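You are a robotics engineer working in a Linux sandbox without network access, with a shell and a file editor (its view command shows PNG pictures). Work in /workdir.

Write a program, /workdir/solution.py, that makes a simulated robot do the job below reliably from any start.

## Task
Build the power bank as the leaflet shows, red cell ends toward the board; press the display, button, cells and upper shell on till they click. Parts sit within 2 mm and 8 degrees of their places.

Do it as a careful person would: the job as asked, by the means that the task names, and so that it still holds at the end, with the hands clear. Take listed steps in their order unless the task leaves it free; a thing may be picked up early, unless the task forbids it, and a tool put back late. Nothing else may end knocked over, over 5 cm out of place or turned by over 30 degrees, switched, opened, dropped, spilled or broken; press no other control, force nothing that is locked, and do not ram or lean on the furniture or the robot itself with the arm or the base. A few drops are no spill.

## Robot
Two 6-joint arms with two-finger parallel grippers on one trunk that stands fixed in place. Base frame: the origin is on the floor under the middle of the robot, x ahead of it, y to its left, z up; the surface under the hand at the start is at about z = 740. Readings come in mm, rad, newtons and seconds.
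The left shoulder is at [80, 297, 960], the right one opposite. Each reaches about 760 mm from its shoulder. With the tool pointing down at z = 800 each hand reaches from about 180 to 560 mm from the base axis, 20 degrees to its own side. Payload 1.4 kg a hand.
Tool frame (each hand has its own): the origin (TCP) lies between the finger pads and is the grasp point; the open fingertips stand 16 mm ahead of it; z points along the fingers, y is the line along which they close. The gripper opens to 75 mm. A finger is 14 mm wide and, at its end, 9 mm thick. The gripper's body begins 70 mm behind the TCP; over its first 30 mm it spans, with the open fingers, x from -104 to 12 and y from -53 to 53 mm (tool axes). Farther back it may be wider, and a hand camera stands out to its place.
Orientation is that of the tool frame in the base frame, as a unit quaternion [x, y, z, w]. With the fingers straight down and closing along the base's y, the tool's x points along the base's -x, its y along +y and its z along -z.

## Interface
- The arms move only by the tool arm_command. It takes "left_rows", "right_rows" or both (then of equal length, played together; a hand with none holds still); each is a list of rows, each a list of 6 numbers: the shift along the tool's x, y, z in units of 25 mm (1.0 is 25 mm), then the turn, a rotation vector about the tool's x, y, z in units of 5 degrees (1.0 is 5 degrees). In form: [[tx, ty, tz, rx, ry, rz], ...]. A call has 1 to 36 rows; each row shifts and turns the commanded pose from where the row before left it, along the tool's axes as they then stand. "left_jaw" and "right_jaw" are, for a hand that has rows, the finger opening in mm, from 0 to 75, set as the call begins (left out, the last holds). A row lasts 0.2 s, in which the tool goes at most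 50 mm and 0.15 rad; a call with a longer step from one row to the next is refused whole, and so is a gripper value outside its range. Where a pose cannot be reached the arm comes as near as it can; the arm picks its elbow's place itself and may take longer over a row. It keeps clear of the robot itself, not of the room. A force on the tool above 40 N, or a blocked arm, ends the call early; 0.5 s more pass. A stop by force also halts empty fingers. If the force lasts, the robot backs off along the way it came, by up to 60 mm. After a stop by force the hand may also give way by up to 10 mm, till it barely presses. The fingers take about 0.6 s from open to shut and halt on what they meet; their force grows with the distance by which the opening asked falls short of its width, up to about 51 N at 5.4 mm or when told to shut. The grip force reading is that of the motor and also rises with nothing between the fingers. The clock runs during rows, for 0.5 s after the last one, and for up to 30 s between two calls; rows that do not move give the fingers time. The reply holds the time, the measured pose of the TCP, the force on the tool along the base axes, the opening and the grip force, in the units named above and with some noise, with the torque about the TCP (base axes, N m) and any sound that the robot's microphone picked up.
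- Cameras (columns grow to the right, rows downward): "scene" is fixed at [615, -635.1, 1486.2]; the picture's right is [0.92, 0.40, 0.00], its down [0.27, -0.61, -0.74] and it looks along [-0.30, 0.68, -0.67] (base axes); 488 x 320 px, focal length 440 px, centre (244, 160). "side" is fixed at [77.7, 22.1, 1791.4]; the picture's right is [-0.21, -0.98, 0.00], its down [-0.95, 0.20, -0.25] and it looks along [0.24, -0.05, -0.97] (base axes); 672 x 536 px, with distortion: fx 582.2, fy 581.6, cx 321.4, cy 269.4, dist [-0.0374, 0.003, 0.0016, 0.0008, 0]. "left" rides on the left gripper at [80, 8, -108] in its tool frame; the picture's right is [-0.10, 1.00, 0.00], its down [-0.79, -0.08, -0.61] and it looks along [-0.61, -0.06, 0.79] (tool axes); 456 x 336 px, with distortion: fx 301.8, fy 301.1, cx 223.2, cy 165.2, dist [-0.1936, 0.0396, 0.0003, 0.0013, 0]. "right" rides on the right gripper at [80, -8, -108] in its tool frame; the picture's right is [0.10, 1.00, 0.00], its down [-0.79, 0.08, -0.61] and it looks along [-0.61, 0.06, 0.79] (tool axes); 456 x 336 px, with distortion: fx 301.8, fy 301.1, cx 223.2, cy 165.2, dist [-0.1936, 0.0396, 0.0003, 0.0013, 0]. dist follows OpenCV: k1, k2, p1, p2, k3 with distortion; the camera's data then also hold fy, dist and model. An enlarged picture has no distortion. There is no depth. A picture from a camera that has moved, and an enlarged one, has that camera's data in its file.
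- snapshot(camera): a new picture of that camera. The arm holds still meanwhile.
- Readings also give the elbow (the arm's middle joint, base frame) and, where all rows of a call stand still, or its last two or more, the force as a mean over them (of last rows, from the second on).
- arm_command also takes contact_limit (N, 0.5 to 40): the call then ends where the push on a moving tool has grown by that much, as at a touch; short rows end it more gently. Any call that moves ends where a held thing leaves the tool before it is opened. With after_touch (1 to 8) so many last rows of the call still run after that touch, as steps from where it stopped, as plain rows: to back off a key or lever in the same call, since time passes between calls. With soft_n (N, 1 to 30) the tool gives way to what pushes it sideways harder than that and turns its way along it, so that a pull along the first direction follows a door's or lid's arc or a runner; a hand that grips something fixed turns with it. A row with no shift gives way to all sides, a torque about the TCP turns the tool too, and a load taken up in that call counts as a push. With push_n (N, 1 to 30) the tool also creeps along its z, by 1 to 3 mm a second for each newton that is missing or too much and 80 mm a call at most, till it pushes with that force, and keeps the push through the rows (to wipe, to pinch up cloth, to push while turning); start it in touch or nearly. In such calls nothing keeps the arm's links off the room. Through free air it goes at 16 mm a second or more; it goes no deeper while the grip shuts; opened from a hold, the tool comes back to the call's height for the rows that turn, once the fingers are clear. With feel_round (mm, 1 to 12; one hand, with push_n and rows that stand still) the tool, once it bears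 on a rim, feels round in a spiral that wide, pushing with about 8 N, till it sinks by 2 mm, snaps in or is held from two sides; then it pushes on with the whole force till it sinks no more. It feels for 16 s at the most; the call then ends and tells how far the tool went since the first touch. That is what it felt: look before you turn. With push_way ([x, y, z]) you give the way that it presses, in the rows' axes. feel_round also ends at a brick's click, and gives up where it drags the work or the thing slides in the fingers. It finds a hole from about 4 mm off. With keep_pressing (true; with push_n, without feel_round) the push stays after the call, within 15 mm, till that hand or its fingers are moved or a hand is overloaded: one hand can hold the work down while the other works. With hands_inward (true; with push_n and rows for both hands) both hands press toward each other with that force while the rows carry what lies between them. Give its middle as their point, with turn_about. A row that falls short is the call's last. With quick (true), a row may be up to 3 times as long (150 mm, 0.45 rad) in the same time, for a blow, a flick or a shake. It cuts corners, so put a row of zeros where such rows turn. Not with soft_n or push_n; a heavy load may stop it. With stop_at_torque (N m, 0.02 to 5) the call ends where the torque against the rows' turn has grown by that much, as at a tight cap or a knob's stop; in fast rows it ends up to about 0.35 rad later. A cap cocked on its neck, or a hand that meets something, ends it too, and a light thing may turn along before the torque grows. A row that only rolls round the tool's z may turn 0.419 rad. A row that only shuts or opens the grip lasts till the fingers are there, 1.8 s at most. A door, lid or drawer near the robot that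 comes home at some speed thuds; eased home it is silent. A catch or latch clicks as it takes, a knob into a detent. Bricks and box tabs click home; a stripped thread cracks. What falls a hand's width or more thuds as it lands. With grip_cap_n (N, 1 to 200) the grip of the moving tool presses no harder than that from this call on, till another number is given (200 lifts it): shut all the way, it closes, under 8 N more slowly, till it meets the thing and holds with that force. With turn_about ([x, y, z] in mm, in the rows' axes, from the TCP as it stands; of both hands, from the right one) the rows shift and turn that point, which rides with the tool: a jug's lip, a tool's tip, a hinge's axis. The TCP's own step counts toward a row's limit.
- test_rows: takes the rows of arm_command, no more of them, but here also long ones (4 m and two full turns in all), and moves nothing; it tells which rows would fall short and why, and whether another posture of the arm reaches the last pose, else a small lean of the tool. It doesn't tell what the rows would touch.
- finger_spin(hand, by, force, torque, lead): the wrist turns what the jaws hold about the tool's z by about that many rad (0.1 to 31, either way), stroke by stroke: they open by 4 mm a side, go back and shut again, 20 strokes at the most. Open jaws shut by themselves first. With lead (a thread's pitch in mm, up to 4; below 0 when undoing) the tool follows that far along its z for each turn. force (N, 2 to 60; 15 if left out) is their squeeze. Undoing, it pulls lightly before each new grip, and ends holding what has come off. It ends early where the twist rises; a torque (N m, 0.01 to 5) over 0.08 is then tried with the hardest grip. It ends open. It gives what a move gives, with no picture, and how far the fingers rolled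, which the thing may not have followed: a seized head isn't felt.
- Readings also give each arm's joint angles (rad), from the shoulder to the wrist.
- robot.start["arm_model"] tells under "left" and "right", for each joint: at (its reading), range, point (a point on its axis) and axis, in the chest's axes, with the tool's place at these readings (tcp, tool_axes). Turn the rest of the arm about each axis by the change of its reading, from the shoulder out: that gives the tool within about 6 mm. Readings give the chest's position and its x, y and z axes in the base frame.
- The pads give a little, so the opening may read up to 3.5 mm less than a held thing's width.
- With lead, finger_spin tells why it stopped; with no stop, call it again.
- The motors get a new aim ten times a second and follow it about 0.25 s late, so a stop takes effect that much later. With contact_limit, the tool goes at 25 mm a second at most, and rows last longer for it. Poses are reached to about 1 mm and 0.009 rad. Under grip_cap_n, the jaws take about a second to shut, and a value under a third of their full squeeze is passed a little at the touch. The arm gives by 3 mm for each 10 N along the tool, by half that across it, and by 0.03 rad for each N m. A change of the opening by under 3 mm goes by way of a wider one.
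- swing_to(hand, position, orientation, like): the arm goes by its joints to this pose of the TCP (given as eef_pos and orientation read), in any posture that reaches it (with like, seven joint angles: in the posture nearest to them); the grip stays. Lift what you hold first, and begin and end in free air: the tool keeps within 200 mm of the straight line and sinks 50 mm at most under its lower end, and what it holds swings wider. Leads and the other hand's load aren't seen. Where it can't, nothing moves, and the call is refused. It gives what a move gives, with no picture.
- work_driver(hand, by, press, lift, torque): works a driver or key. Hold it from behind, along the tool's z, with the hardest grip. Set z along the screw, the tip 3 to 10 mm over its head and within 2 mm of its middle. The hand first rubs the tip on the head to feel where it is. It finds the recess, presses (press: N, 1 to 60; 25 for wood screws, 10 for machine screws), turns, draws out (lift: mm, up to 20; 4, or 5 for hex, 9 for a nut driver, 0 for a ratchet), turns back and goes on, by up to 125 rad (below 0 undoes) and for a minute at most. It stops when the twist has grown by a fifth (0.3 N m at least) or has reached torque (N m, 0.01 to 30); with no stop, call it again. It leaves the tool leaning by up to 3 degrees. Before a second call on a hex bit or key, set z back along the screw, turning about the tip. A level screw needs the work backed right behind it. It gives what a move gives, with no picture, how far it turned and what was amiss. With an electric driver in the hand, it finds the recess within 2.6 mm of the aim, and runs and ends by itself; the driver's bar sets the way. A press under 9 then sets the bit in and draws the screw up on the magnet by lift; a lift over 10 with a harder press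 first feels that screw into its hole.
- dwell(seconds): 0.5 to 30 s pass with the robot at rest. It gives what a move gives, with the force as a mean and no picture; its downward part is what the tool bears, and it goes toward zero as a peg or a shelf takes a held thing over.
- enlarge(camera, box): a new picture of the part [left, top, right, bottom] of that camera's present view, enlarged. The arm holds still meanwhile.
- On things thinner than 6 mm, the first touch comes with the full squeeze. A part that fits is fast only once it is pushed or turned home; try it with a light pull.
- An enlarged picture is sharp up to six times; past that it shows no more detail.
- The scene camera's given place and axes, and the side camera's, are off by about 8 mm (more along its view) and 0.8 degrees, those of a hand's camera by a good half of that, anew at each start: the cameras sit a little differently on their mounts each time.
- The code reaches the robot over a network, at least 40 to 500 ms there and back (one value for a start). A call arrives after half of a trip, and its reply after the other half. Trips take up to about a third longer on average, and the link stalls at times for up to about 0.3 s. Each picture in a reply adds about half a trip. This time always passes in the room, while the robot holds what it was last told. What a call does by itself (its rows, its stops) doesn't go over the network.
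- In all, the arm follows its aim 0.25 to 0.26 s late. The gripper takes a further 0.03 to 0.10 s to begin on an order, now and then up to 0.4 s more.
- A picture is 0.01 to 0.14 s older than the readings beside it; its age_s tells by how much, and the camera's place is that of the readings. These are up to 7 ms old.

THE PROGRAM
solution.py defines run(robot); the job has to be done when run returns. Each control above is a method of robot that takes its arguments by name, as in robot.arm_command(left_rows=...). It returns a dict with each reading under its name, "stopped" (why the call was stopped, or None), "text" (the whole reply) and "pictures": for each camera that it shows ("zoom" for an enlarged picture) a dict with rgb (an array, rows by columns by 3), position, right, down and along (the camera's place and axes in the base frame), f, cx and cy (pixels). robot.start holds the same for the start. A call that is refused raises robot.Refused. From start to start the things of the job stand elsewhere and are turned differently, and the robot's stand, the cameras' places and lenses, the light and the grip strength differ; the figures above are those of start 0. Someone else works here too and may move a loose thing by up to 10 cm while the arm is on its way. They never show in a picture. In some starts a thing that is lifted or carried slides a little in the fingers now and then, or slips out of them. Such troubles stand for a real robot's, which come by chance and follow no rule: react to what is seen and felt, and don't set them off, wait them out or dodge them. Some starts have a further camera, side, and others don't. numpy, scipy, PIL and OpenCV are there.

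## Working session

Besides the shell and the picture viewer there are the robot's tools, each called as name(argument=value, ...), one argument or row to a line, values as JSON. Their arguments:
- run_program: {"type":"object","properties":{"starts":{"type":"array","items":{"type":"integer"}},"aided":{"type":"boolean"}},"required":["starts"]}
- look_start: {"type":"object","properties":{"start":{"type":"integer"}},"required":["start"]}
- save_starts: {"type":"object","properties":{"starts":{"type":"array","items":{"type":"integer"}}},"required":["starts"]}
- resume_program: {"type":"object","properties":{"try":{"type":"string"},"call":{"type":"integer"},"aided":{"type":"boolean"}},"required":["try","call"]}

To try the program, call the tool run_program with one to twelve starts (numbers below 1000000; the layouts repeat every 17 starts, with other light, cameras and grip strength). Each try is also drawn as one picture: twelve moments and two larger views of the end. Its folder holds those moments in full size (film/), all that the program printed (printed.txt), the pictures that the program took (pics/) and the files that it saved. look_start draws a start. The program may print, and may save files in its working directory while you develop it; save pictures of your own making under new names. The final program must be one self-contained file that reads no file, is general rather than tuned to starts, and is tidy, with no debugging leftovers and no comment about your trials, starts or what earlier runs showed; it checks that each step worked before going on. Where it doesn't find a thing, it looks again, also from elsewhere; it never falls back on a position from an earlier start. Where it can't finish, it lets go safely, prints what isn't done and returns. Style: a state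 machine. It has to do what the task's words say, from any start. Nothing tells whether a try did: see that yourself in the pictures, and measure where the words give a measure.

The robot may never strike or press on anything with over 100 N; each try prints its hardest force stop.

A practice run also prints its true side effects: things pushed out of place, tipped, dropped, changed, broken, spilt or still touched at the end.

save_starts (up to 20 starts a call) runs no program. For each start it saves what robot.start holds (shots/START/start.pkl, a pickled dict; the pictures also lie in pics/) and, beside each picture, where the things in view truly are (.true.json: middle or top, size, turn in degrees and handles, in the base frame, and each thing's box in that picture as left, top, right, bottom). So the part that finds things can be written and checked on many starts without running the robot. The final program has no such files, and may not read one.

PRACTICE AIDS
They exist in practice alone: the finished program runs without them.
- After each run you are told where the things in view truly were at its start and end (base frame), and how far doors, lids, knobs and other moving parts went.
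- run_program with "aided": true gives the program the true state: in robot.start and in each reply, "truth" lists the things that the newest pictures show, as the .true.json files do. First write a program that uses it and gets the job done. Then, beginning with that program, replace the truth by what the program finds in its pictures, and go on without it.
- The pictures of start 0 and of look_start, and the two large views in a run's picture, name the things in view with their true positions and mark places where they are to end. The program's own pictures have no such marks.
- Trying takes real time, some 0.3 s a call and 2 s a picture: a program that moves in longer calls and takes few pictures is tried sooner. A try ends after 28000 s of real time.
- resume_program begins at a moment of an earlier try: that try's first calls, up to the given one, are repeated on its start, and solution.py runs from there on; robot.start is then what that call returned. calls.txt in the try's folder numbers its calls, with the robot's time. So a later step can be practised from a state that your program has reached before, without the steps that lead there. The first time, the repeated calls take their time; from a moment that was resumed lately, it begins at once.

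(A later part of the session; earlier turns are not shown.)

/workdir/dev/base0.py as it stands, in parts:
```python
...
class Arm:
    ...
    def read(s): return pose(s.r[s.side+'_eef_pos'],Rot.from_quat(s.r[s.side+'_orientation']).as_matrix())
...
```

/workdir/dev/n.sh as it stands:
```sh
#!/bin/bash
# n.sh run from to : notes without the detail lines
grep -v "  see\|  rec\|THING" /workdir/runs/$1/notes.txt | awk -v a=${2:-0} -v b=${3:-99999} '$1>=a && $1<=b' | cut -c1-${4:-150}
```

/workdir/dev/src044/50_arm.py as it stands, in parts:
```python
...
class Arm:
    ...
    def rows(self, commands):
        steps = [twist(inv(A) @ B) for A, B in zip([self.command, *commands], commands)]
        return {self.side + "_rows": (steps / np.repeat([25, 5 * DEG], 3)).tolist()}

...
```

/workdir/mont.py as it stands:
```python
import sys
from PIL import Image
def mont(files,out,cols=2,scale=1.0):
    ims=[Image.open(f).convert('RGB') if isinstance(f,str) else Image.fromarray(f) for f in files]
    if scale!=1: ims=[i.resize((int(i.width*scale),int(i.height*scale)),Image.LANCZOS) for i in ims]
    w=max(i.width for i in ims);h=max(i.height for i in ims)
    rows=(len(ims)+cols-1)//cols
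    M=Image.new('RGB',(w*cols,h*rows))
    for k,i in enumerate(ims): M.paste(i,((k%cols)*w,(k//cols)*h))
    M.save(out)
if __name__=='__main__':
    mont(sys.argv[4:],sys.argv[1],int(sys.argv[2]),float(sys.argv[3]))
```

run_program(
  starts=[238,239,240,241,242,243,244,245,246,247,248,249],
)

```text
start 238: the program ran to its end; ended at 1687 s after 789 calls; force stops 0; side effects: none; picture: runs/045_start238/film.png
truly, at the start (base frame, mm): white lower shell middle [291.0, -83.0, 747.0], turned -114.0 degrees; black contact bar middle [553.0, 36.0, 744.0], turned 0.0 degrees; yellow torch module middle [435.0, 43.0, 751.0], turned 63.0 degrees; green charger board middle [380.0, 233.0, 746.0], turned -154.0 degrees; blue charge display middle [491.0, -74.0, 750.0], turned 47.0 degrees; red button cap middle [223.0, 167.0, 748.0], turned -58.0 degrees; purple cell middle [290.0, 221.0, 749.0], turned 165.0 degrees; purple cell middle [381.0, 158.0, 751.0], turned -175.0 degrees; purple cell middle [511.0, 203.0, 752.0], turned -150.0 degrees; purple cell middle [272.0, 325.0, 749.0], turned -97.0 degrees; grey upper shell middle [329.0, 409.0, 748.0], turned -6.0 degrees; red banana plug middle [430.0, -328.0, 745.0], turned -90.0 degrees; red test lead middle [320.0, -360.0, 743.0]; red banana plug middle [430.0, -392.0, 745.0], turned -90.0 degrees; leaflet middle [720.0, -2.0, 873.0], turned -91.0 degrees; black banana plug middle [430.0, -458.0, 745.0], turned -90.0 degrees
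truly, at the end (base frame, mm): white lower shell middle [289.0, -87.0, 747.0], turned -115.0 degrees; black contact bar middle [293.0, -78.0, 750.0], turned 65.0 degrees; yellow torch module middle [325.0, -10.0, 751.0], turned -115.0 degrees; green charger board middle [257.0, -156.0, 749.0], turned -114.0 degrees; blue charge display middle [253.0, -146.0, 754.0], turned 65.0 degrees; red button cap middle [272.0, -154.0, 757.0], turned -150.0 degrees; purple cell middle [288.0, -116.0, 752.0], turned -115.0 degrees; purple cell middle [318.0, -50.0, 752.0], turned -115.0 degrees; purple cell middle [268.0, -106.0, 752.0], turned -115.0 degrees; purple cell middle [298.0, -41.0, 752.0], turned -115.0 degrees; grey upper shell middle [289.0, -87.0, 755.0], turned -115.0 degrees; red test lead middle [320.0, -360.0, 743.0]; red banana plug middle [430.0, -328.0, 745.0], turned -90.0 degrees; red banana plug middle [430.0, -392.0, 745.0], turned -90.0 degrees
The power bank is built.

start 239: the program ran to its end; ended at 1791 s after 788 calls; force stops 0; side effects: none; picture: runs/045_start239/film.png
truly, at the start (base frame, mm): white lower shell middle [349.0, -147.0, 747.0], turned -82.0 degrees; black contact bar middle [502.0, 121.0, 751.0], turned -130.0 degrees; yellow torch module middle [544.0, 15.0, 751.0], turned -92.0 degrees; green charger board middle [604.0, -37.0, 746.0], turned -24.0 degrees; blue charge display middle [598.0, 15.0, 749.0], turned 51.0 degrees; red button cap middle [548.0, 122.0, 751.0], turned -168.0 degrees; purple cell middle [369.0, 188.0, 749.0], turned -71.0 degrees; purple cell middle [382.0, 55.0, 749.0], turned -103.0 degrees; purple cell middle [422.0, 192.0, 749.0], turned -91.0 degrees; purple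 cell middle [314.0, 126.0, 749.0], turned -104.0 degrees; grey upper shell middle [417.0, 357.0, 748.0], turned 21.0 degrees; red test lead middle [370.0, -410.0, 743.0]; black banana plug middle [480.0, -508.0, 745.0], turned -90.0 degrees; red banana plug middle [479.0, -442.0, 745.0], turned -90.0 degrees; red banana plug middle [479.0, -378.0, 745.0], turned -90.0 degrees
truly, at the end (base frame, mm): white lower shell middle [347.0, -151.0, 747.0], turned -81.0 degrees; black contact bar middle [346.0, -141.0, 750.0], turned 99.0 degrees; yellow torch module middle [334.0, -66.0, 751.0], turned -81.0 degrees; green charger board middle [358.0, -226.0, 749.0], turned -81.0 degrees; blue charge display middle [350.0, -220.0, 754.0], turned 99.0 degrees; red button cap middle [370.0, -217.0, 757.0], turned 49.0 degrees; purple cell middle [362.0, -175.0, 752.0], turned -81.0 degrees; purple cell middle [330.0, -108.0, 752.0], turned -81.0 degrees; purple cell middle [340.0, -179.0, 752.0], turned -82.0 degrees; purple cell middle [352.0, -104.0, 752.0], turned -82.0 degrees; grey upper shell middle [347.0, -151.0, 755.0], turned -81.0 degrees; red test lead middle [370.0, -410.0, 743.0]
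The power bank is built.

start 240: the program ran to its end; ended at 1227 s after 633 calls; force stops 0; side effects: none; picture: runs/045_start240/film.png
truly, at the start (base frame, mm): white lower shell middle [315.0, 25.0, 747.0], turned -90.0 degrees; black contact bar middle [371.0, -212.0, 748.0], turned -145.0 degrees; yellow torch module middle [345.0, -143.0, 748.0], turned 169.0 degrees; green charger board middle [487.0, -149.0, 747.0], turned 102.0 degrees; blue charge display middle [509.0, 67.0, 750.0], turned -28.0 degrees; red button cap middle [574.0, -142.0, 748.0], turned 50.0 degrees; purple cell middle [388.0, 109.0, 752.0], turned 2.0 degrees; purple cell middle [486.0, -68.0, 752.0], turned -109.0 degrees; purple cell middle [361.0, -18.0, 749.0], turned -110.0 degrees; purple cell middle [264.0, -138.0, 749.0], turned -56.0 degrees; grey upper shell middle [284.0, 285.0, 748.0], turned -68.0 degrees; red test lead middle [320.0, -410.0, 743.0]; red banana plug middle [430.0, -442.0, 745.0], turned -90.0 degrees; red banana plug middle [430.0, -378.0, 745.0], turned -90.0 degrees; black banana plug middle [430.0, -508.0, 745.0], turned -90.0 degrees
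truly, at the end (base frame, mm): white lower shell middle [316.0, 24.0, 747.0], turned -90.0 degrees; black contact bar middle [316.0, 34.0, 750.0], turned -90.0 degrees; yellow torch module middle [316.0, 110.0, 751.0], turned -89.0 degrees; green charger board middle [315.0, -52.0, 749.0], turned -90.0 degrees; blue charge display middle [308.0, -45.0, 754.0], turned -89.0 degrees; red button cap middle [328.0, -45.0, 757.0], turned -70.0 degrees; purple cell middle [305.0, 70.0, 752.0], turned -90.0 degrees; purple cell middle [327.0, 69.0, 752.0], turned -90.0 degrees; purple cell middle [327.0, -2.0, 752.0], turned -90.0 degrees; purple cell middle [304.0, -2.0, 752.0], turned -90.0 degrees; grey upper shell middle [316.0, 24.0, 755.0], turned -90.0 degrees; red test lead middle [320.0, -410.0, 743.0]; red banana plug middle [430.0, -378.0, 745.0], turned -90.0 degrees
The power bank is built.

start 241: the program ran to its end; ended at 1348 s after 598 calls; force stops 0; side effects: none; picture: runs/045_start241/film.png
truly, at the start (base frame, mm): white lower shell middle [306.0, 31.0, 747.0], turned 90.0 degrees; black contact bar middle [278.0, -243.0, 748.0], turned -81.0 degrees; yellow torch module middle [456.0, -237.0, 748.0], turned -101.0 degrees; green charger board middle [243.0, 76.0, 744.0], turned -87.0 degrees; blue charge display middle [273.0, -109.0, 747.0], turned -74.0 degrees; red button cap middle [391.0, -38.0, 751.0], turned -22.0 degrees; purple cell middle [247.0, 182.0, 749.0], turned 37.0 degrees; purple cell middle [447.0, 66.0, 752.0], turned -70.0 degrees; purple cell middle [465.0, -42.0, 752.0], turned 19.0 degrees; purple cell middle [536.0, 234.0, 752.0], turned 93.0 degrees; grey upper shell middle [331.0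, 304.0, 748.0], turned 93.0 degrees; red test lead middle [320.0, -410.0, 743.0]; leaflet middle [706.0, 81.0, 873.0], turned -86.0 degrees; red banana plug middle [430.0, -378.0, 745.0], turned -90.0 degrees
truly, at the end (base frame, mm): white lower shell middle [312.0, 26.0, 747.0], turned 88.0 degrees; black contact bar middle [311.0, 16.0, 750.0], turned 87.0 degrees; yellow torch module middle [308.0, -60.0, 751.0], turned 88.0 degrees; green charger board middle [314.0, 102.0, 749.0], turned 88.0 degrees; blue charge display middle [321.0, 94.0, 754.0], turned -92.0 degrees; red button cap middle [301.0, 95.0, 757.0], turned 129.0 degrees; purple cell middle [301.0, 53.0, 752.0], turned 87.0 degrees; purple cell middle [324.0, 52.0, 752.0], turned 88.0 degrees; purple cell middle [321.0, -20.0, 752.0], turned 88.0 degrees; purple cell middle [299.0, -19.0, 752.0], turned 88.0 degrees; grey upper shell middle [312.0, 26.0, 755.0], turned 88.0 degrees; red test lead middle [320.0, -410.0, 743.0]; red banana plug middle [430.0, -378.0, 745.0], turned -90.0 degrees
The power bank is built.

start 242: the program ran to its end; ended at 1676 s after 760 calls; force stops 0; side effects: none; picture: runs/045_start242/film.png
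truly, at the start (base frame, mm): white lower shell middle [429.0, 41.0, 747.0], turned -131.0 degrees; black contact bar middle [477.0, -11.0, 751.0], turned 106.0 degrees; yellow torch module middle [300.0, -179.0, 748.0], turned 48.0 degrees; green charger board middle [458.0, -85.0, 747.0], turned -76.0 degrees; blue charge display middle [649.0, -68.0, 747.0], turned 169.0 degrees; red button cap middle [360.0, -63.0, 748.0], turned 35.0 degrees; purple cell middle [503.0, 203.0, 749.0], turned 100.0 degrees; purple cell middle [700.0, 50.0, 752.0], turned 51.0 degrees; purple cell middle [588.0, -96.0, 752.0], turned -108.0 degrees; purple cell middle [273.0, -24.0, 749.0], turned 87.0 degrees; grey upper shell middle [657.0, 209.0, 748.0], turned 147.0 degrees; red banana plug middle [213.0, -324.0, 745.0], turned -135.0 degrees; red test lead middle [113.0, -269.0, 743.0]; red banana plug middle [168.0, -369.0, 745.0], turned -135.0 degrees; leaflet middle [721.0, -208.0, 873.0], turned -129.0 degrees
truly, at the end (base frame, mm): white lower shell middle [426.0, 45.0, 747.0], turned -133.0 degrees; black contact bar middle [432.0, 52.0, 750.0], turned 47.0 degrees; yellow torch module middle [484.0, 108.0, 751.0], turned -133.0 degrees; green charger board middle [374.0, -10.0, 749.0], turned -133.0 degrees; blue charge display middle [374.0, 0.0, 754.0], turned 47.0 degrees; red button cap middle [389.0, -14.0, 757.0], turned -103.0 degrees; purple cell middle [465.0, 70.0, 752.0], turned -133.0 degrees; purple cell middle [417.0, 18.0, 752.0], turned -133.0 degrees; purple cell middle [400.0, 33.0, 752.0], turned -133.0 degrees; purple cell middle [449.0, 85.0, 752.0], turned -133.0 degrees; grey upper shell middle [426.0, 45.0, 755.0], turned -133.0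 degrees; red banana plug middle [213.0, -324.0, 745.0], turned -135.0 degrees; red banana plug middle [168.0, -369.0, 745.0], turned -135.0 degrees
Interrupted: the left arm was stopped: stopped in row 20 (left hand): the held thing left the tool; the commanded pose is now the measured one
Interrupted: the left arm was stopped: stopped in row 9 (left hand): the held thing left the tool; the commanded pose is now the measured one
The power bank is built.

start 243: the program ran to its end; ended at 1450 s after 717 calls; force stops 0; side effects: none; picture: runs/045_start243/film.png
truly, at the start (base frame, mm): white lower shell middle [339.0, 1.0, 747.0], turned 75.0 degrees; black contact bar middle [260.0, -150.0, 748.0], turned -30.0 degrees; yellow torch module middle [539.0, -29.0, 751.0], turned -134.0 degrees; green charger board middle [388.0, -184.0, 751.0], turned -36.0 degrees; blue charge display middle [650.0, 51.0, 750.0], turned 99.0 degrees; purple cell middle [478.0, -177.0, 752.0], turned -71.0 degrees; purple cell middle [412.0, 132.0, 749.0], turned 76.0 degrees; purple cell middle [492.0, -110.0, 752.0], turned -47.0 degrees; purple cell middle [491.0, -306.0, 749.0], turned 137.0 degrees; grey upper shell middle [565.0, 208.0, 748.0], turned 45.0 degrees; red banana plug middle [213.0, -324.0, 745.0], turned -135.0 degrees; red test lead middle [113.0, -269.0, 743.0]; red banana plug middle [168.0, -369.0, 745.0], turned -135.0 degrees; leaflet middle [754.0, -164.0, 873.0], turned -145.0 degrees
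truly, at the end (base frame, mm): white lower shell middle [349.0, 2.0, 747.0], turned 74.0 degrees; black contact bar middle [346.0, -7.0, 750.0], turned -106.0 degrees; yellow torch module middle [325.0, -80.0, 751.0], turned 74.0 degrees; green charger board middle [371.0, 75.0, 749.0], turned 74.0 degrees; blue charge display middle [376.0, 67.0, 754.0], turned -106.0 degrees; red button cap middle [357.0, 72.0, 757.0], turned 17.0 degrees; purple cell middle [325.0, -38.0, 752.0], turned 74.0 degrees; purple cell middle [347.0, -44.0, 752.0], turned 73.0 degrees; purple cell middle [367.0, 24.0, 752.0], turned 74.0 degrees; purple cell middle [346.0, 31.0, 752.0], turned 74.0 degrees; grey upper shell middle [349.0, 2.0, 755.0], turned 73.0 degrees; red banana plug middle [213.0, -324.0, 745.0], turned -135.0 degrees; red banana plug middle [168.0, -369.0, 745.0], turned -135.0 degrees
The power bank is built.

start 244: the program ran to its end; ended at 1925 s after 861 calls; force stops 0; side effects: none; picture: runs/045_start244/film.png
truly, at the start (base frame, mm): white lower shell middle [436.0, 66.0, 747.0], turned 90.0 degrees; black contact bar middle [701.0, 23.0, 750.0], turned -71.0 degrees; yellow torch module middle [704.0, 142.0, 748.0], turned -48.0 degrees; green charger board middle [524.0, -189.0, 744.0], turned 149.0 degrees; blue charge display middle [498.0, -99.0, 747.0], turned 129.0 degrees; red button cap middle [604.0, 209.0, 751.0], turned 13.0 degrees; purple cell middle [478.0, 252.0, 749.0], turned -17.0 degrees; purple cell middle [638.0, -42.0, 752.0], turned -57.0 degrees; purple cell middle [670.0, 230.0, 752.0], turned -51.0 degrees; purple cell middle [522.0, 68.0, 751.0], turned 47.0 degrees; grey upper shell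 middle [513.0, 384.0, 748.0], turned 34.0 degrees; red test lead middle [470.0, -360.0, 743.0]; red banana plug middle [579.0, -392.0, 745.0], turned -90.0 degrees; black banana plug middle [580.0, -458.0, 745.0], turned -90.0 degrees; red banana plug middle [579.0, -328.0, 745.0], turned -90.0 degrees
truly, at the end (base frame, mm): white lower shell middle [449.0, 69.0, 747.0], turned 89.0 degrees; black contact bar middle [450.0, 59.0, 750.0], turned -90.0 degrees; yellow torch module middle [448.0, -16.0, 751.0], turned 89.0 degrees; green charger board middle [451.0, 144.0, 749.0], turned 89.0 degrees; blue charge display middle [458.0, 137.0, 754.0], turned -91.0 degrees; red button cap middle [438.0, 137.0, 757.0], turned -65.0 degrees; purple cell middle [460.0, 23.0, 752.0], turned 89.0 degrees; purple cell middle [461.0, 95.0, 752.0], turned 89.0 degrees; purple cell middle [439.0, 95.0, 752.0], turned 89.0 degrees; purple cell middle [438.0, 24.0, 752.0], turned 89.0 degrees; grey upper shell middle [449.0, 69.0, 755.0], turned 89.0 degrees
The power bank is built.

start 245: the program ran to its end; ended at 3628 s after 1486 calls; force stops 0; side effects: none; picture: runs/045_start245/film.png
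truly, at the start (base frame, mm): white lower shell middle [465.0, 50.0, 747.0], turned 136.0 degrees; black contact bar middle [347.0, -94.0, 748.0], turned -102.0 degrees; yellow torch module middle [321.0, -12.0, 748.0], turned 81.0 degrees; green charger board middle [383.0, 15.0, 744.0], turned -40.0 degrees; blue charge display middle [383.0, -263.0, 750.0], turned 126.0 degrees; red button cap middle [349.0, -393.0, 748.0], turned -60.0 degrees; purple cell middle [566.0, 40.0, 751.0], turned 119.0 degrees; purple cell middle [285.0, -176.0, 749.0], turned -12.0 degrees; purple cell middle [500.0, -141.0, 752.0], turned -65.0 degrees; purple cell middle [698.0, 142.0, 749.0], turned -49.0 degrees; grey upper shell middle [555.0, 165.0, 748.0], turned 43.0 degrees; red banana plug middle [213.0, -394.0, 745.0], turned -135.0 degrees; red test lead middle [113.0, -340.0, 743.0]; red banana plug middle [168.0, -440.0, 745.0], turned -135.0 degrees
truly, at the end (base frame, mm): white lower shell middle [465.0, 57.0, 747.0], turned 138.0 degrees; black contact bar middle [473.0, 51.0, 750.0], turned -43.0 degrees; yellow torch module middle [529.0, -1.0, 751.0], turned 138.0 degrees; green charger board middle [409.0, 108.0, 749.0], turned 137.0 degrees; blue charge display middle [419.0, 109.0, 754.0], turned -43.0 degrees; red button cap middle [405.0, 94.0, 757.0], turned 74.0 degrees; purple cell middle [506.0, 35.0, 752.0], turned 138.0 degrees; purple cell middle [453.0, 83.0, 752.0], turned 138.0 degrees; purple cell middle [491.0, 18.0, 752.0], turned 138.0 degrees; purple cell middle [438.0, 67.0, 752.0], turned 137.0 degrees; grey upper shell middle [465.0, 57.0, 755.0], turned 138.0 degrees; red banana plug middle [213.0, -394.0, 745.0], turned -135.0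 degrees
Interrupted: the left arm was stopped: stopped in row 11 (left hand): the held thing left the tool; the commanded pose is now the measured one
The power bank is built.

start 246: the program ran to its end; ended at 2174 s after 980 calls; force stops 0; side effects: none; picture: runs/045_start246/film.png
truly, at the start (base frame, mm): white lower shell middle [281.0, 8.0, 747.0], turned 138.0 degrees; black contact bar middle [430.0, 59.0, 751.0], turned -163.0 degrees; yellow torch module middle [487.0, 1.0, 751.0], turned -129.0 degrees; green charger board middle [275.0, -132.0, 744.0], turned 92.0 degrees; blue charge display middle [549.0, -37.0, 749.0], turned 136.0 degrees; red button cap middle [548.0, 22.0, 744.0], turned 92.0 degrees; purple cell middle [328.0, 174.0, 749.0], turned 116.0 degrees; purple cell middle [224.0, 181.0, 749.0], turned 68.0 degrees; purple cell middle [528.0, 177.0, 752.0], turned 120.0 degrees; purple cell middle [457.0, 354.0, 749.0], turned 80.0 degrees; grey upper shell middle [322.0, 347.0, 748.0], turned 146.0 degrees; red banana plug middle [429.0, -378.0, 745.0], turned -90.0 degrees; red test lead middle [320.0, -410.0, 743.0]; leaflet middle [710.0, 65.0, 873.0], turned -96.0 degrees
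truly, at the end (base frame, mm): white lower shell middle [389.0, -231.0, 747.0], turned 133.0 degrees; black contact bar middle [395.0, -238.0, 750.0], turned -46.0 degrees; yellow torch module middle [447.0, -294.0, 751.0], turned 133.0 degrees; green charger board middle [337.0, -176.0, 749.0], turned 133.0 degrees; blue charge display middle [347.0, -176.0, 754.0], turned 133.0 degrees; red button cap middle [333.0, -190.0, 757.0], turned 62.0 degrees; purple cell middle [428.0, -257.0, 752.0], turned 133.0 degrees; purple cell middle [362.0, -220.0, 752.0], turned 133.0 degrees; purple cell middle [379.0, -204.0, 752.0], turned 133.0 degrees; purple cell middle [412.0, -272.0, 752.0], turned 133.0 degrees; grey upper shell middle [389.0, -231.0, 755.0], turned 133.0 degrees; red test lead middle [320.0, -410.0, 743.0]; red banana plug middle [429.0, -378.0, 745.0], turned -90.0 degrees
Interrupted: the right arm was stopped: stopped in row 11 (right hand): the held thing left the tool; the commanded pose is now the measured one
Interrupted: the right arm was stopped: stopped in row 11 (right hand): the held thing left the tool; the commanded pose is now the measured one
Interrupted: the left arm was stopped: stopped in row 12 (left hand): the held thing left the tool; the commanded pose is now the measured one
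The power bank is built.

start 247: the program ran to its end; ended at 1734 s after 810 calls; force stops 0; side effects: none; picture: runs/045_start247/film.png
truly, at the start (base frame, mm): white lower shell middle [300.0, 45.0, 747.0], turned 121.0 degrees; black contact bar middle [502.0, -288.0, 748.0], turned -160.0 degrees; yellow torch module middle [498.0, 103.0, 751.0], turned -92.0 degrees; green charger board middle [446.0, -47.0, 747.0], turned -14.0 degrees; blue charge display middle [511.0, 207.0, 750.0], turned -73.0 degrees; red button cap middle [424.0, -312.0, 748.0], turned -39.0 degrees; purple cell middle [449.0, -118.0, 752.0], turned 21.0 degrees; purple cell middle [483.0, 49.0, 752.0], turned 68.0 degrees; purple cell middle [239.0, 251.0, 749.0], turned -140.0 degrees; purple cell middle [473.0, 144.0, 752.0], turned 32.0 degrees; grey upper shell middle [337.0, 312.0, 748.0], turned -89.0 degrees; red test lead middle [320.0, -410.0, 743.0]; red banana plug middle [429.0, -378.0, 745.0], turned -90.0 degrees; red banana plug middle [429.0, -442.0, 745.0], turned -90.0 degrees
truly, at the end (base frame, mm): white lower shell middle [341.0, 73.0, 747.0], turned 103.0 degrees; black contact bar middle [343.0, 64.0, 750.0], turned -77.0 degrees; yellow torch module middle [360.0, -10.0, 751.0], turned 103.0 degrees; green charger board middle [324.0, 148.0, 749.0], turned 103.0 degrees; blue charge display middle [332.0, 142.0, 754.0], turned -78.0 degrees; red button cap middle [313.0, 138.0, 757.0], turned 62.0 degrees; purple cell middle [362.0, 31.0, 752.0], turned 103.0 degrees; purple cell middle [346.0, 101.0, 752.0], turned 103.0 degrees; purple cell middle [324.0, 96.0, 752.0], turned 103.0 degrees; purple cell middle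 [340.0, 26.0, 752.0], turned 103.0 degrees; grey upper shell middle [341.0, 73.0, 755.0], turned 103.0 degrees; red test lead middle [320.0, -410.0, 743.0]; red banana plug middle [429.0, -378.0, 745.0], turned -90.0 degrees
The power bank is built.

start 248: the program ran to its end; ended at 1119 s after 551 calls; force stops 0; side effects: none; picture: runs/045_start248/film.png
truly, at the start (base frame, mm): white lower shell middle [339.0, -6.0, 747.0], turned -1.0 degrees; black contact bar middle [548.0, 92.0, 751.0], turned -178.0 degrees; yellow torch module middle [405.0, 158.0, 748.0], turned -10.0 degrees; green charger board middle [322.0, 67.0, 744.0], turned 76.0 degrees; blue charge display middle [349.0, -78.0, 747.0], turned -58.0 degrees; red button cap middle [513.0, 39.0, 751.0], turned -163.0 degrees; purple cell middle [290.0, 291.0, 749.0], turned -73.0 degrees; purple cell middle [463.0, 313.0, 749.0], turned -28.0 degrees; purple cell middle [333.0, 171.0, 749.0], turned -75.0 degrees; purple cell middle [447.0, -182.0, 752.0], turned -6.0 degrees; grey upper shell middle [353.0, 340.0, 748.0], turned 88.0 degrees; red test lead middle [370.0, -410.0, 743.0]; red banana plug middle [479.0, -378.0, 745.0], turned -90.0 degrees; red banana plug middle [479.0, -442.0, 745.0], turned -90.0 degrees
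truly, at the end (base frame, mm): white lower shell middle [341.0, -20.0, 747.0], turned -4.0 degrees; black contact bar middle [332.0, -19.0, 750.0], turned -4.0 degrees; yellow torch module middle [255.0, -14.0, 751.0], turned -3.0 degrees; green charger board middle [416.0, -25.0, 749.0], turned -4.0 degrees; blue charge display middle [409.0, -32.0, 754.0], turned -3.0 degrees; red button cap middle [410.0, -12.0, 757.0], turned -112.0 degrees; purple cell middle [368.0, -10.0, 752.0], turned -4.0 degrees; purple cell middle [296.0, -6.0, 752.0], turned -4.0 degrees; purple cell middle [295.0, -28.0, 752.0], turned -4.0 degrees; purple cell middle [367.0, -32.0, 752.0], turned -4.0 degrees; grey upper shell middle [341.0, -20.0, 755.0], turned -4.0 degrees
Interrupted: the left arm was stopped: stopped in row 11 (left hand): the held thing left the tool; the commanded pose is now the measured one
The power bank is built.

start 249: the program ran to its end; ended at 1802 s after 821 calls; force stops 0; side effects: none; picture: runs/045_start249/film.png
truly, at the start (base frame, mm): white lower shell middle [434.0, 11.0, 747.0], turned -134.0 degrees; black contact bar middle [678.0, -113.0, 748.0], turned -10.0 degrees; yellow torch module middle [323.0, -88.0, 748.0], turned 55.0 degrees; green charger board middle [553.0, -222.0, 746.0], turned 104.0 degrees; blue charge display middle [478.0, -77.0, 750.0], turned -40.0 degrees; red button cap middle [598.0, -81.0, 751.0], turned 119.0 degrees; purple cell middle [615.0, -146.0, 752.0], turned -145.0 degrees; purple cell middle [385.0, -291.0, 752.0], turned -174.0 degrees; purple cell middle [556.0, 125.0, 749.0], turned -134.0 degrees; purple cell middle [465.0, -207.0, 752.0], turned 53.0 degrees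; grey upper shell middle [508.0, 187.0, 748.0], turned -133.0 degrees; red banana plug middle [213.0, -394.0, 745.0], turned -135.0 degrees; red test lead middle [113.0, -340.0, 743.0]; red banana plug middle [168.0, -440.0, 745.0], turned -135.0 degrees; leaflet middle [741.0, -282.0, 873.0], turned -126.0 degrees
truly, at the end (base frame, mm): white lower shell middle [437.0, 14.0, 747.0], turned -132.0 degrees; black contact bar middle [443.0, 22.0, 750.0], turned -132.0 degrees; yellow torch module middle [494.0, 77.0, 751.0], turned -132.0 degrees; green charger board middle [385.0, -42.0, 749.0], turned -132.0 degrees; blue charge display middle [385.0, -32.0, 754.0], turned -132.0 degrees; red button cap middle [400.0, -46.0, 757.0], turned 123.0 degrees; purple cell middle [411.0, 2.0, 752.0], turned -132.0 degrees; purple cell middle [427.0, -13.0, 752.0], turned -132.0 degrees; purple cell middle [475.0, 40.0, 752.0], turned -132.0 degrees; grey upper shell middle [437.0, 14.0, 755.0], turned -132.0 degrees; red banana plug middle [213.0, -394.0, 745.0], turned -135.0 degrees
Interrupted: the right arm was stopped: stopped in row 8 (right hand): the held thing left the tool; the commanded pose is now the measured one
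The power bank is built.
```

```bash
cd /workdir; python3 dev/s.py 045_start249 | cut -c1-260; python3 dev/s.py 045_start245 | cut -c1-260; python3 dev/s.py 045_start246 | cut -c1-260
```

```text
== 045_start249 right hand): the held thing left the tool; the commanded pose is now the measured one | The power bank is built.
117 torc L6 4: a4 g(1,2,-0) a2 aside 
160 torc L6 4: a2 g(0,-0,-0) a8 D1(-1.2,-0.9) c1 I=0.35 
202 cont R100~ 15: a2 g(-2,0,3) aside 
232 cont L6 2: a3 g(-2,-1,-0) a3 D-2(0.5,1.0) c-2 I=0.51 
268 boar R30~ 14: a1 g(-1,-1,0) 
286 boar Rr~ 12: a1 g(0,1,-0) aside 
310 boar R1 2: a1 g(-0,-1,1) a2 D1(-0.7,2.5) c1 I=0.96 
339 disp R7 3: a3 g(-2,-1,0) a3 D4(2.9,-0.3) ! P-2 I=0.68 
378 butt R13~ 7: a1 g(-0,2,1) aside 
409 butt R0 2: a2 g(-1,-0,1) a1 D0(0.5,-1.6) ! P-1 I=0.55 
438 cell R1~ 6: a1 g(-0,1,0) aside 
462 cell L0 2: a4 g(-0,1,-0) a3 D-2(0.0,-0.5) c1 a3 D-1(-1.6,-0.3) c-1 I=1.39 a1 ! F0 I=0.75 
520 cell R0~ 8: a3 g(0,-2,-1) <stopped in row 8 (right hand): the held thing left the tool;> 
548 cell R0~ 8: a1 g(1,1,0) aside 
575 cell L0 4: a1 g(2,1,-0) a5 D-1(-1.7,0.9) c-1 I=2.40 a2 ! F-2 I=0.24 
625 cell R13~ 7: a1 g(-2,-1,2) aside 
657 cell L1 2: a4 g(2,-1,1) a4 D1(-1.4,1.9) c0 I=1.71 a3 ! F0 I=1.66 
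712 cell L59~ 9: a2 g(1,-1,2) aside 
739 cell L0 3: a2 g(0,-1,2) a5 D-0(0.6,0.9) c0 ! I=0.42 
780 uppe L3 5: a2 g(0,1,-1) a4 D-0(-0.2,1.1) ! P-1 I=1.73
== 045_start245 (left hand): the held thing left the tool; the commanded pose is now the measured one | The power bank is built.
105 torc L11 7: a2 g(1,-1,1) a4 D2(-9.3,0.5) c2 I=inf 
145 torc Lr~ 23: 
150 torc L88~ 26: ?tor 
154 torc Lr~ 23: 
158 torc Lr~ 25: 
162 torc L88~ 26: ?tor 
166 torc Lr~ 26: 
170 torc Lr~ 27: ?tor 
174 torc Rr~ 26: 
182 torc Rr~ 26: 
186 torc Lr~ 30: a2 g(-0,0,-1) aside 
220 torc R69~ 15: a1 g(1,2,-1) aside 
253 torc R4 7: a2 g(-0,-1,1) a4 D-0(-1.4,-2.1) c0 I=0.52 
289 cont L2 5: ?con 
302 cont R108~ 14: a5 g(-2,3,-0) aside 
340 cont L100~ 10: a2 g(2,1,0) ?con aside 
373 cont R109~ 14: a2 g(-3,0,-0) aside 
401 cont L100~ 10: a2 g(0,0,-1) ?con aside 
431 cont R109~ 14: a5 g(1,-1,0) aside 
466 cont L100~ 10: a2 g(1,-0,-0) ?con aside 
503 cont R109~ 14: a3 g(-1,1,-1) aside 
543 cont L100~ 10: a1 g(1,3,0) ?con aside 
576 cont R109~ 14: a2 g(-0,2,-1) aside 
603 cont L100~ 10: a1 g(-1,2,-1) ?con aside 
632 cont R109~ 14: a2 g(-2,-0,-0) aside 
661 cont L100~ 10: a1 g(0,1,-1) ?con aside 
690 cont R109~ 14: a1 g(-2,1,-1) aside 
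719 cont L100~ 10: a1 g(2,1,1) ?con aside 
752 cont R109~ 14: a2 g(-4,2,-0) aside 
780 cont L100~ 10: a1 g(1,1,-0) aside 
812 cont L1 2: a1 g(0,-1,1) a3 D-1(-0.7,0.5) c-1 I=0.27 
844 boar R0~ 6: a2 g(-0,-1,0) aside 
875 boar L1 2: a1 g(-1,-0,-1) a2 D5(2.4,2.2) a3 D-0(0.3,1.4) c-0 I=0.47 
916 disp R1~ 6: a2 g(0,-1,0) aside 
951 disp L1 2: a1 g(2,-1,2) a6 D1(-1.8,-1.3) P0 c1 I=1.50 a2 ! F1 I=0.63 
1013 butt R6~ 6: a2 g(-2,-1,1) aside 
1045 butt L1 2: a2 g(1,-2,1) a3 D0(1.1,0.5) ! P-1 I=0.40 
1083 cell L5 10: a2 g(-0,-1,-0) a6 D-3(0.0,2.1) c-3 I=0.77 a4 ! F2 I=1.10 
1136 cell R0~ 10: a2 g(-0,3,0) aside 
1169 cell L3 6: a1 g(0,1,0) <stopped in row 11 (left hand): the held thing left the tool> 
1190 cell L3 6: a3 g(-4,-0,1) a4 D-1(-3.6,0.3) c-1 I=0.61 a3 ! F1 I=0.54 
1239 cell R8~ 7: a3 g(-2,0,0) aside 
1271 cell L1 3: a2 g(-0,-2,2) a4 D-1(-1.3,-0.6) c-0 I=1.03 a2 ! F1 I=0.52 
1322 cell Lr~ 12: a1 g(-0,-1,2) aside 
1348 cell L1 2: a3 g(0,0,2) a6 D-0(-1.4,-0.5) c0 I=0.91 a3 ! F0 I=0.60 
1409 uppe L4~ 9: a3 g(1,-1,0) aside 
1442 uppe L3 5: a1 g(-0,2,0) a8 D0(0.4,0.0) ! P-1 I=1.54
== 045_start246 (left hand): the held thing left the tool; the commanded pose is now the measured one | The power bank is built.
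90 lowe R47~ 8: a2 g(3,1,0) <stopped in row 11 (right hand): the held thing left the tool> 
113 lowe R47~ 8: a1 g(1,2,0) aside 
136 torc R11~ 6: a6 g(-1,0,2) aside 
172 torc R0 2: a3 g(2,-1,-0) a2 D-0(-1.1,0.2) c-0 I=0.63 
204 cont L60~ 6: a2 g(-1,-1,2) aside 
235 cont R0 2: a2 g(-0,-0,2) a4 D-0(-0.4,-1.2) ?con c-0 I=1.06 
275 boar R0 2: a2 g(-0,2,1) a4 D3(-0.0,1.1) a2 D1(-0.6,-1.6) c1 I=0.46 
318 disp L67~ 9: ?dis 
327 disp L93~ 19: a2 g(-9,1,6) aside 
359 disp R0 2: a2 g(0,1,2) a6 D0(-0.5,-0.5) ! P-2 I=0.62 
402 butt Rr~ 17: a2 g(2,2,0) aside 
433 butt R46~ 10: a3 g(0,-1,-0) aside 
461 butt R0 2: a1 g(-1,1,0) a4 ! D-1(-1.3,-3.5) P-1 I=0.69 
494 cell L1~ 6: a3 g(-1,2,-0) aside 
530 cell R1 2: a1 g(-0,-1,-1) a2 D-0(-0.5,0.8) c-0 I=1.42 a2 ! F0 I=1.50 
571 cell L4~ 6: a1 g(0,-0,0) aside 
601 cell R1 2: a1 g(1,-0,0) a1 aside 
637 cell R1 3: a2 g(-1,1,0) <stopped in row 11 (right hand): the held thing left the tool> 
666 cell R1 3: a1 g(1,-2,3) a1 D-1(-1.2,0.9) c-0 ! I=0.54 
692 cell L5~ 6: a1 g(0,-1,2) aside 
721 cell R1 2: a2 g(-2,3,1) a2 D1(-0.2,-1.0) c1 I=1.41 a2 ! F0 I=0.78 
764 cell L58~ 8: a3 g(1,0,0) <stopped in row 12 (left hand): the held thing left the tool;> 
787 cell L10~ 7: a2 g(-1,-2,-1) aside 
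816 cell R1 2: a1 g(0,-1,-0) aside 
851 cell R1 3: a4 g(1,-0,-0) a6 D0(0.2,-1.4) c0 I=1.43 a3 ! F-0 I=0.54 
910 uppe L53~ 6: a2 g(-4,4,-1) aside 
936 uppe R1 2: a4 g(-1,0,2) a4 D0(-0.0,-1.0) ! P-1 I=2.12
```

View /workdir/runs/045_start249/film.png

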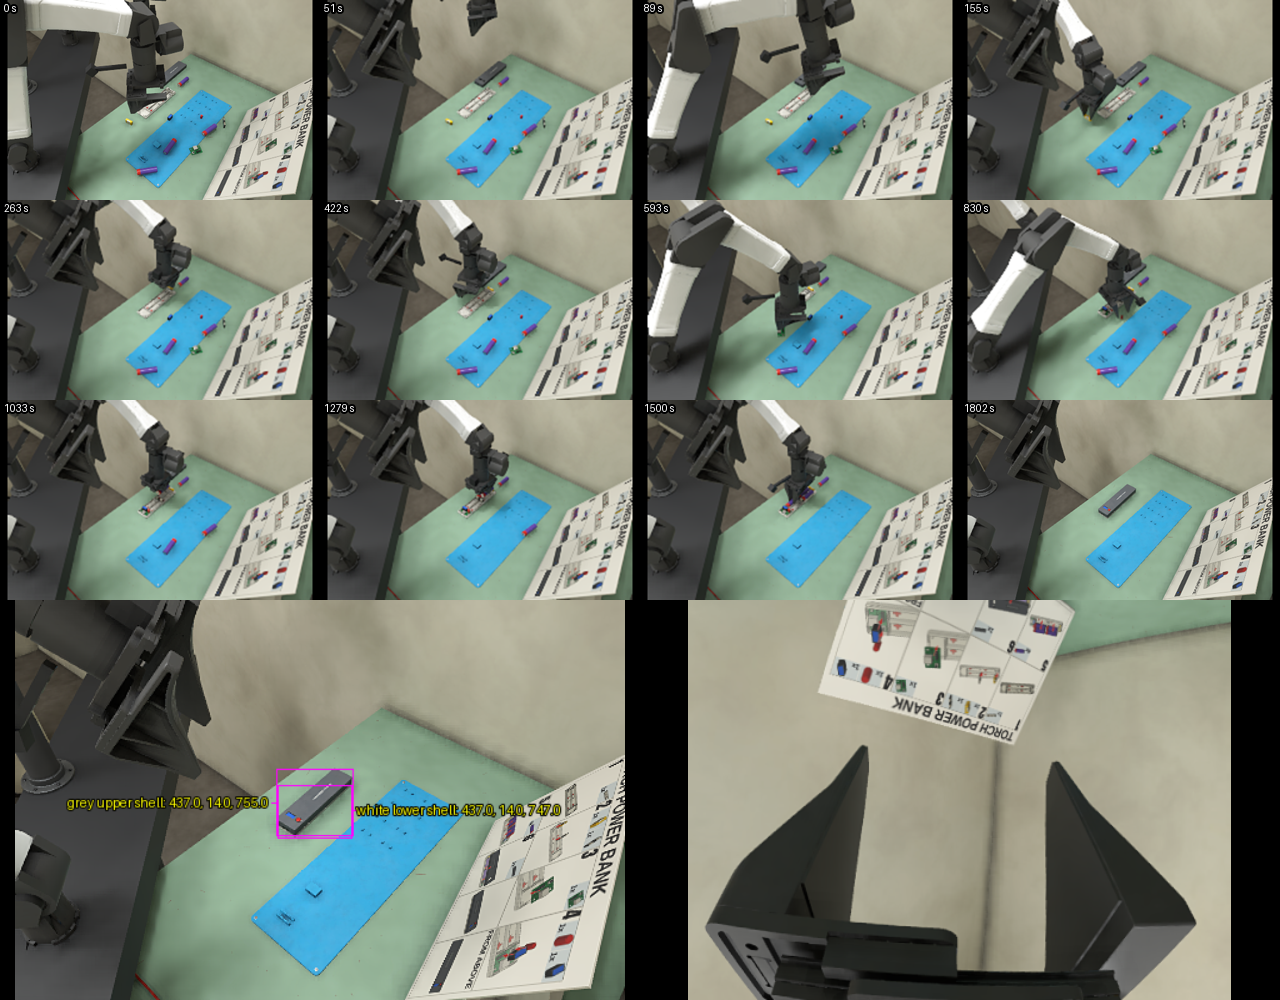

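```bash
cd /workdir; bash dev/n.sh 045_start245 285 475 170 | grep -v align; ls runs/045_start245/m3[0-9][0-9]_* runs/045_start245/m4[0-3][0-9]_* | xargs -n1 basename | tr '\n' ' '; ls runs/045_start249/m7[6-9]* | xargs -n1 basename | tr '\n' ' '; cat dev/mv.py
```

```text
289 INSPECT torch 0.52 [0.2 -0.7 -0.2 | -0.1 0.1 1.0] False
289 MOVE contact bar left 2 True 4.59
297 UNSEEN contact bar 0.04 2 [0.5 -0.0 -0.0 | 0.0 -0.0 -0.1]
302 MOVE contact bar right 108 False 14.39
324 at grip [-2.2 3.1 -0.1 | -0.5 -1.0 -0.1]
325 width 15.10
328 in hand [-1.4, -3.1, -0.0] [0.1, 1.6, 0.3] 
332 in hand [-1.4, -3.1, -0.0] [0.1, 1.6, 0.3] 
340 set aside True [0.0 -0.4 0.4 | -0.1 -0.0 -0.0]
340 MOVE contact bar left 100 False 9.96
358 at grip [2.2 1.0 0.2 | -0.5 0.3 -0.3]
359 width 39.90
362 in hand [-5.0, 0.0, -0.4] [0.1, 4.4, 0.0] 
366 in hand [-4.8, -0.0, -0.5] [0.2, 4.0, 0.0] 
373 UNSEEN contact bar 0.47 62 [1.5 -0.7 -0.2 | -0.5 0.0 -0.7]
373 set aside True [-1.7 1.4 2.5 | 0.1 89.9 -0.3]
373 MOVE contact bar right 109 False 14.39
388 at grip [-3.2 0.3 -0.0 | -0.2 -0.2 0.2]
389 width 15.00
391 in hand [-1.7, 3.6, -0.0] [-0.0, 0.8, -0.0] 
395 in hand [-3.4, 3.8, -0.0] [0.1, -0.5, -0.0] 
401 set aside True [0.0 0.9 -1.3 | -0.0 -0.0 -0.0]
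401 MOVE contact bar left 100 False 9.97
416 at grip [0.3 0.1 -0.7 | -0.2 0.2 -0.3]
417 width 39.70
419 in hand [-5.2, 0.0, -0.2] [-0.0, 4.6, 0.1] 
423 in hand [-4.9, -0.0, -0.2] [-0.0, 4.2, 0.1] 
431 UNSEEN contact bar 0.48 64 [-1.1 -1.2 -0.7 | -0.3 0.0 0.1]
431 set aside True [-2.6 0.6 2.5 | 0.1 90.0 -0.3]
431 MOVE contact bar right 109 False 14.39
452 at grip [1.3 -1.2 0.3 | 0.1 -0.2 -0.0]
453 width 15.20
455 in hand [-1.4, 0.3, -0.0] [-0.0, 0.7, 0.0] 
459 in hand [-1.4, 0.3, -0.0] [-0.1, 0.7, 0.0] 
466 set aside True [0.0 -0.0 -1.2 | 0.2 -0.0 -0.0]
466 MOVE contact bar left 100 False 9.97
m300_122_cel.jpg m301_123_dis.jpg m302_124_con.jpg m310_125_con.jpg m312_126_con.jpg m314_127_con.jpg m316_128_con.jpg m318_129_con.jpg m320_130_con.jpg m328_131_con.jpg m332_132_con.jpg m340_133_con.jpg m349_134_con.jpg m351_135_con.jpg m353_136_con.jpg m362_137_con.jpg m366_138_con.jpg m373_139_con.jpg m373_140_con.jpg m381_141_con.jpg m383_142_con.jpg m385_143_con.jpg m391_144_con.jpg m395_145_con.jpg m401_146_con.jpg m409_147_con.jpg m411_148_con.jpg m413_149_con.jpg m419_150_con.jpg m423_151_con.jpg m431_152_con.jpg m431_153_con.jpg m439_154_con.jpg m760_269_cel.jpg m760_270_low.jpg m762_271_cel.jpg m762_272_low.jpg m764_273_cel.jpg m764_274_low.jpg m766_275_cel.jpg m766_276_low.jpg m768_277_cel.jpg m768_278_low.jpg m771_279_cel.jpg m775_280_low.jpg m775_281_cel.jpg m780_282_upp.jpg m784_283_upp.jpg m784_284_upp.jpg m786_285_upp.jpg m788_286_upp.jpg m794_287_upp.jpg m798_288_low.jpg """mv.py RUN:c,c,c RUN:c,c -> tmp/a.png (overlay if there is one, else the nearest picture)"""
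import sys,glob,os
sys.path.insert(0,'/workdir');sys.path.insert(0,'/workdir/dev')
from mont import mont
from replay import picfiles
for f in glob.glob('/workdir/tmp/*'):os.remove(f)
fs=[]
for a in sys.argv[1:]:
    run,calls=a.split(':');d='/workdir/runs/'+run;P=picfiles(d)
    for c in map(int,calls.split(',')):
        m=sorted(glob.glob('%s/m%03d_*'%(d,c)))
        fs.append(m[-1] if m else P[min(P,key=lambda k:abs(k-c))])
mont(fs,'/workdir/tmp/a.png',min(4,len(fs)),0.9)
```

```bash
cd /workdir; python3 dev/mv.py 045_start245:353,362,366,373,413,419,431 045_start249:798; ls tmp
```

```text
a.png
```

View /workdir/tmp/a.png

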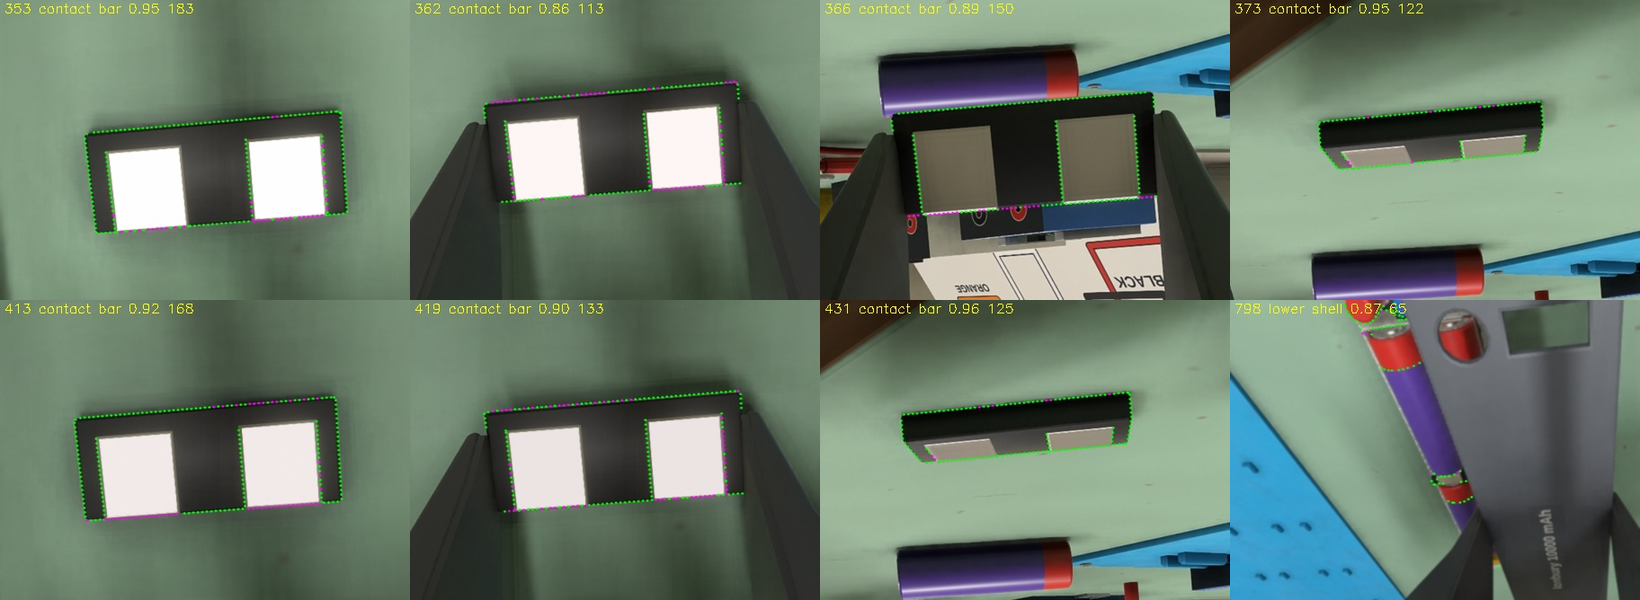

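```bash
cd /workdir; cat > dev/topple.py <<'E'
import glob,re,collections,sys
st=collections.defaultdict(lambda:[0,0]);rows=[]
for d in sorted(glob.glob('runs/0[34]*_start*')):
    if d[5:8]<'030' or d[5:8] in('041','042','043','044'): continue
    try: L=open(d+'/notes.txt').read().splitlines()
    except: continue
    mv=None;ih=None
    for l in L:
        w=l.split()
        if len(w)>2 and w[1]=='MOVE': mv=(w[2],w[-4],w[-3],w[-1])
        if ' in hand ' in l: ih=l.split('in hand')[1]
        if ' set aside ' in l and mv:
            n=list(map(float,re.findall(r'-?\d+\.\d+',l)))
            bad=max(abs(n[4]),abs(n[3]) if mv[0] not in('cell',) else 0)>35 and mv[0]!='button' or (mv[0]=='button' and max(abs(n[3]),abs(n[4]))>35)
            key=(mv[0],mv[2] if mv[0]=='contact' else '')
            st[key][0]+=1;st[key][1]+=bad
            if bad or mv[0]=='contact' and mv[2] in('100','101','98','99','102','103','70','71','68','69','72','73'): rows.append((d[5:],w[0],mv,bad,ih,n))
for k,v in sorted(st.items()): print(k,v)
for r in rows: print(*r)
E
python3 dev/topple.py | cut -c1-200
```

```text
('board', '') [46, 0]
('button', '') [43, 0]
('cell', '') [201, 0]
('contact', '10') [2, 0]
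('contact', '100') [14, 7]
('contact', '105') [5, 0]
('contact', '108') [1, 0]
('contact', '109') [7, 0]
('contact', '11') [2, 0]
('contact', '2') [3, 0]
('contact', '5') [3, 0]
('contact', '60') [2, 0]
('contact', '62') [1, 0]
('contact', '64') [2, 0]
('contact', '65') [1, 0]
('contact', '69') [1, 0]
('contact', '7') [1, 0]
('contact', '90') [1, 0]
('contact', '92') [3, 0]
('contact', '97') [1, 0]
('contact', 'r') [7, 0]
('display', '') [34, 5]
('lower', '') [11, 0]
('torch', '') [33, 0]
('upper', '') [29, 0]
032_start187 218 ('contact', 'left', '100', '10.25') False  [-6.1, -0.1, 1.8] [0.2, 3.7, -0.1]  [4.8, 3.8, 0.1, -0.0, 0.0, 0.7]
032_start191 344 ('display', 'right', 'r', '30.51') True  [-1.8, -0.0, -1.0] [0.1, -0.4, -0.2] 2.80 [5.8, 0.7, 1.1, -127.0, -0.7, 126.8]
032_start192 294 ('display', 'left', 'r', '11.77') True  [0.9, 0.5, 1.5] [6.4, -0.2, 3.0]  [-3.2, -2.4, 14.3, 179.9, -0.6, 0.0]
032_start198 193 ('contact', 'right', '69', '15.05') False  [-4.1, 0.0, -1.1] [0.7, -6.7, -0.4]  [-5.4, 2.5, 0.0, -0.0, 0.0, 0.4]
037_start215 215 ('contact', 'right', '100', '14.00') False  [3.1, -0.0, -0.5] [0.0, -7.4, 0.2]  [1.5, 1.7, 0.1, 0.0, -0.0, 0.0]
037_start221 188 ('contact', 'left', '100', '9.96') False  [-5.6, 0.0, -3.4] [-0.2, 4.1, -0.1]  [5.3, -2.1, 0.1, -0.1, 0.0, 0.8]
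037_start222 351 ('display', 'right', '90', '18.03') True  [-2.4, -0.0, 3.6] [-0.0, -7.1, 0.0]  [5.3, 0.1, 2.7, -0.1, -90.0, 0.2]
039_start226 300 ('display', 'left', '52', '12.23') True  [-0.1, -1.5, 0.5] [0.2, -8.5, 0.2]  [-1.4, -0.5, 14.2, 0.3, 180.0, -0.1]
040_start232 180 ('contact', 'right', '100', '14.67') False  [3.5, -0.1, 3.0] [0.4, -7.3, -0.0]  [-0.8, -1.4, 0.1, -0.1, -0.0, 0.5]
040_start236 279 ('contact', 'left', '100', '10.26') False  [-6.6, 0.0, -1.1] [0.0, 3.4, -0.0]  [3.3, 1.0, 0.0, 0.0, 0.0, 0.5]
045_start245 373 ('contact', 'left', '100', '9.96') True  [-4.8, -0.0, -0.5] [0.2, 4.0, 0.0]  [-1.7, 1.4, 2.5, 0.1, 89.9, -0.3]
045_start245 431 ('contact', 'left', '100', '9.97') True  [-4.9, -0.0, -0.2] [-0.0, 4.2, 0.1]  [-2.6, 0.6, 2.5, 0.1, 90.0, -0.3]
045_start245 503 ('contact', 'left', '100', '9.97') True  [-4.4, 0.0, -0.8] [-0.1, 4.2, 0.0]  [-3.5, 0.8, 2.5, 0.2, 90.0, -0.3]
045_start245 576 ('contact', 'left', '100', '9.97') True  [-4.2, -0.0, -1.6] [-0.2, 4.8, 0.2]  [-1.1, 3.9, 2.5, 0.2, 90.0, -0.3]
045_start245 632 ('contact', 'left', '100', '9.97') True  [-4.2, -0.0, 0.7] [0.1, 4.5, -0.1]  [-3.8, 1.4, 2.5, 0.4, 90.0, -0.4]
045_start245 690 ('contact', 'left', '100', '9.97') True  [-4.2, -0.0, 0.6] [0.0, 4.1, 0.0]  [-5.0, 1.8, 2.5, 0.4, 90.0, -0.4]
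045_start245 752 ('contact', 'left', '100', '9.97') True  [-4.3, -0.0, -1.2] [-0.2, 4.4, 0.1]  [0.5, 0.8, 2.5, 0.4, 90.0, -0.4]
045_start245 812 ('contact', 'left', '100', '9.97') False  [-5.3, -0.0, 0.5] [-0.2, 4.4, 0.1]  [-0.3, 2.1, -0.0, 0.0, -0.0, 0.2]
045_start246 359 ('display', 'left', '93', '19.33') True  [13.8, -0.2, -5.1] [1.6, 1.1, -0.7]  [1.2, -5.1, 14.1, 180.0, -1.9, -0.1]
045_start249 232 ('contact', 'right', '100', '14.98') False  [4.3, -0.0, -1.2] [0.4, -7.7, -0.1]  [2.6, 0.8, 0.1, -0.0, -0.0, -0.0]
```

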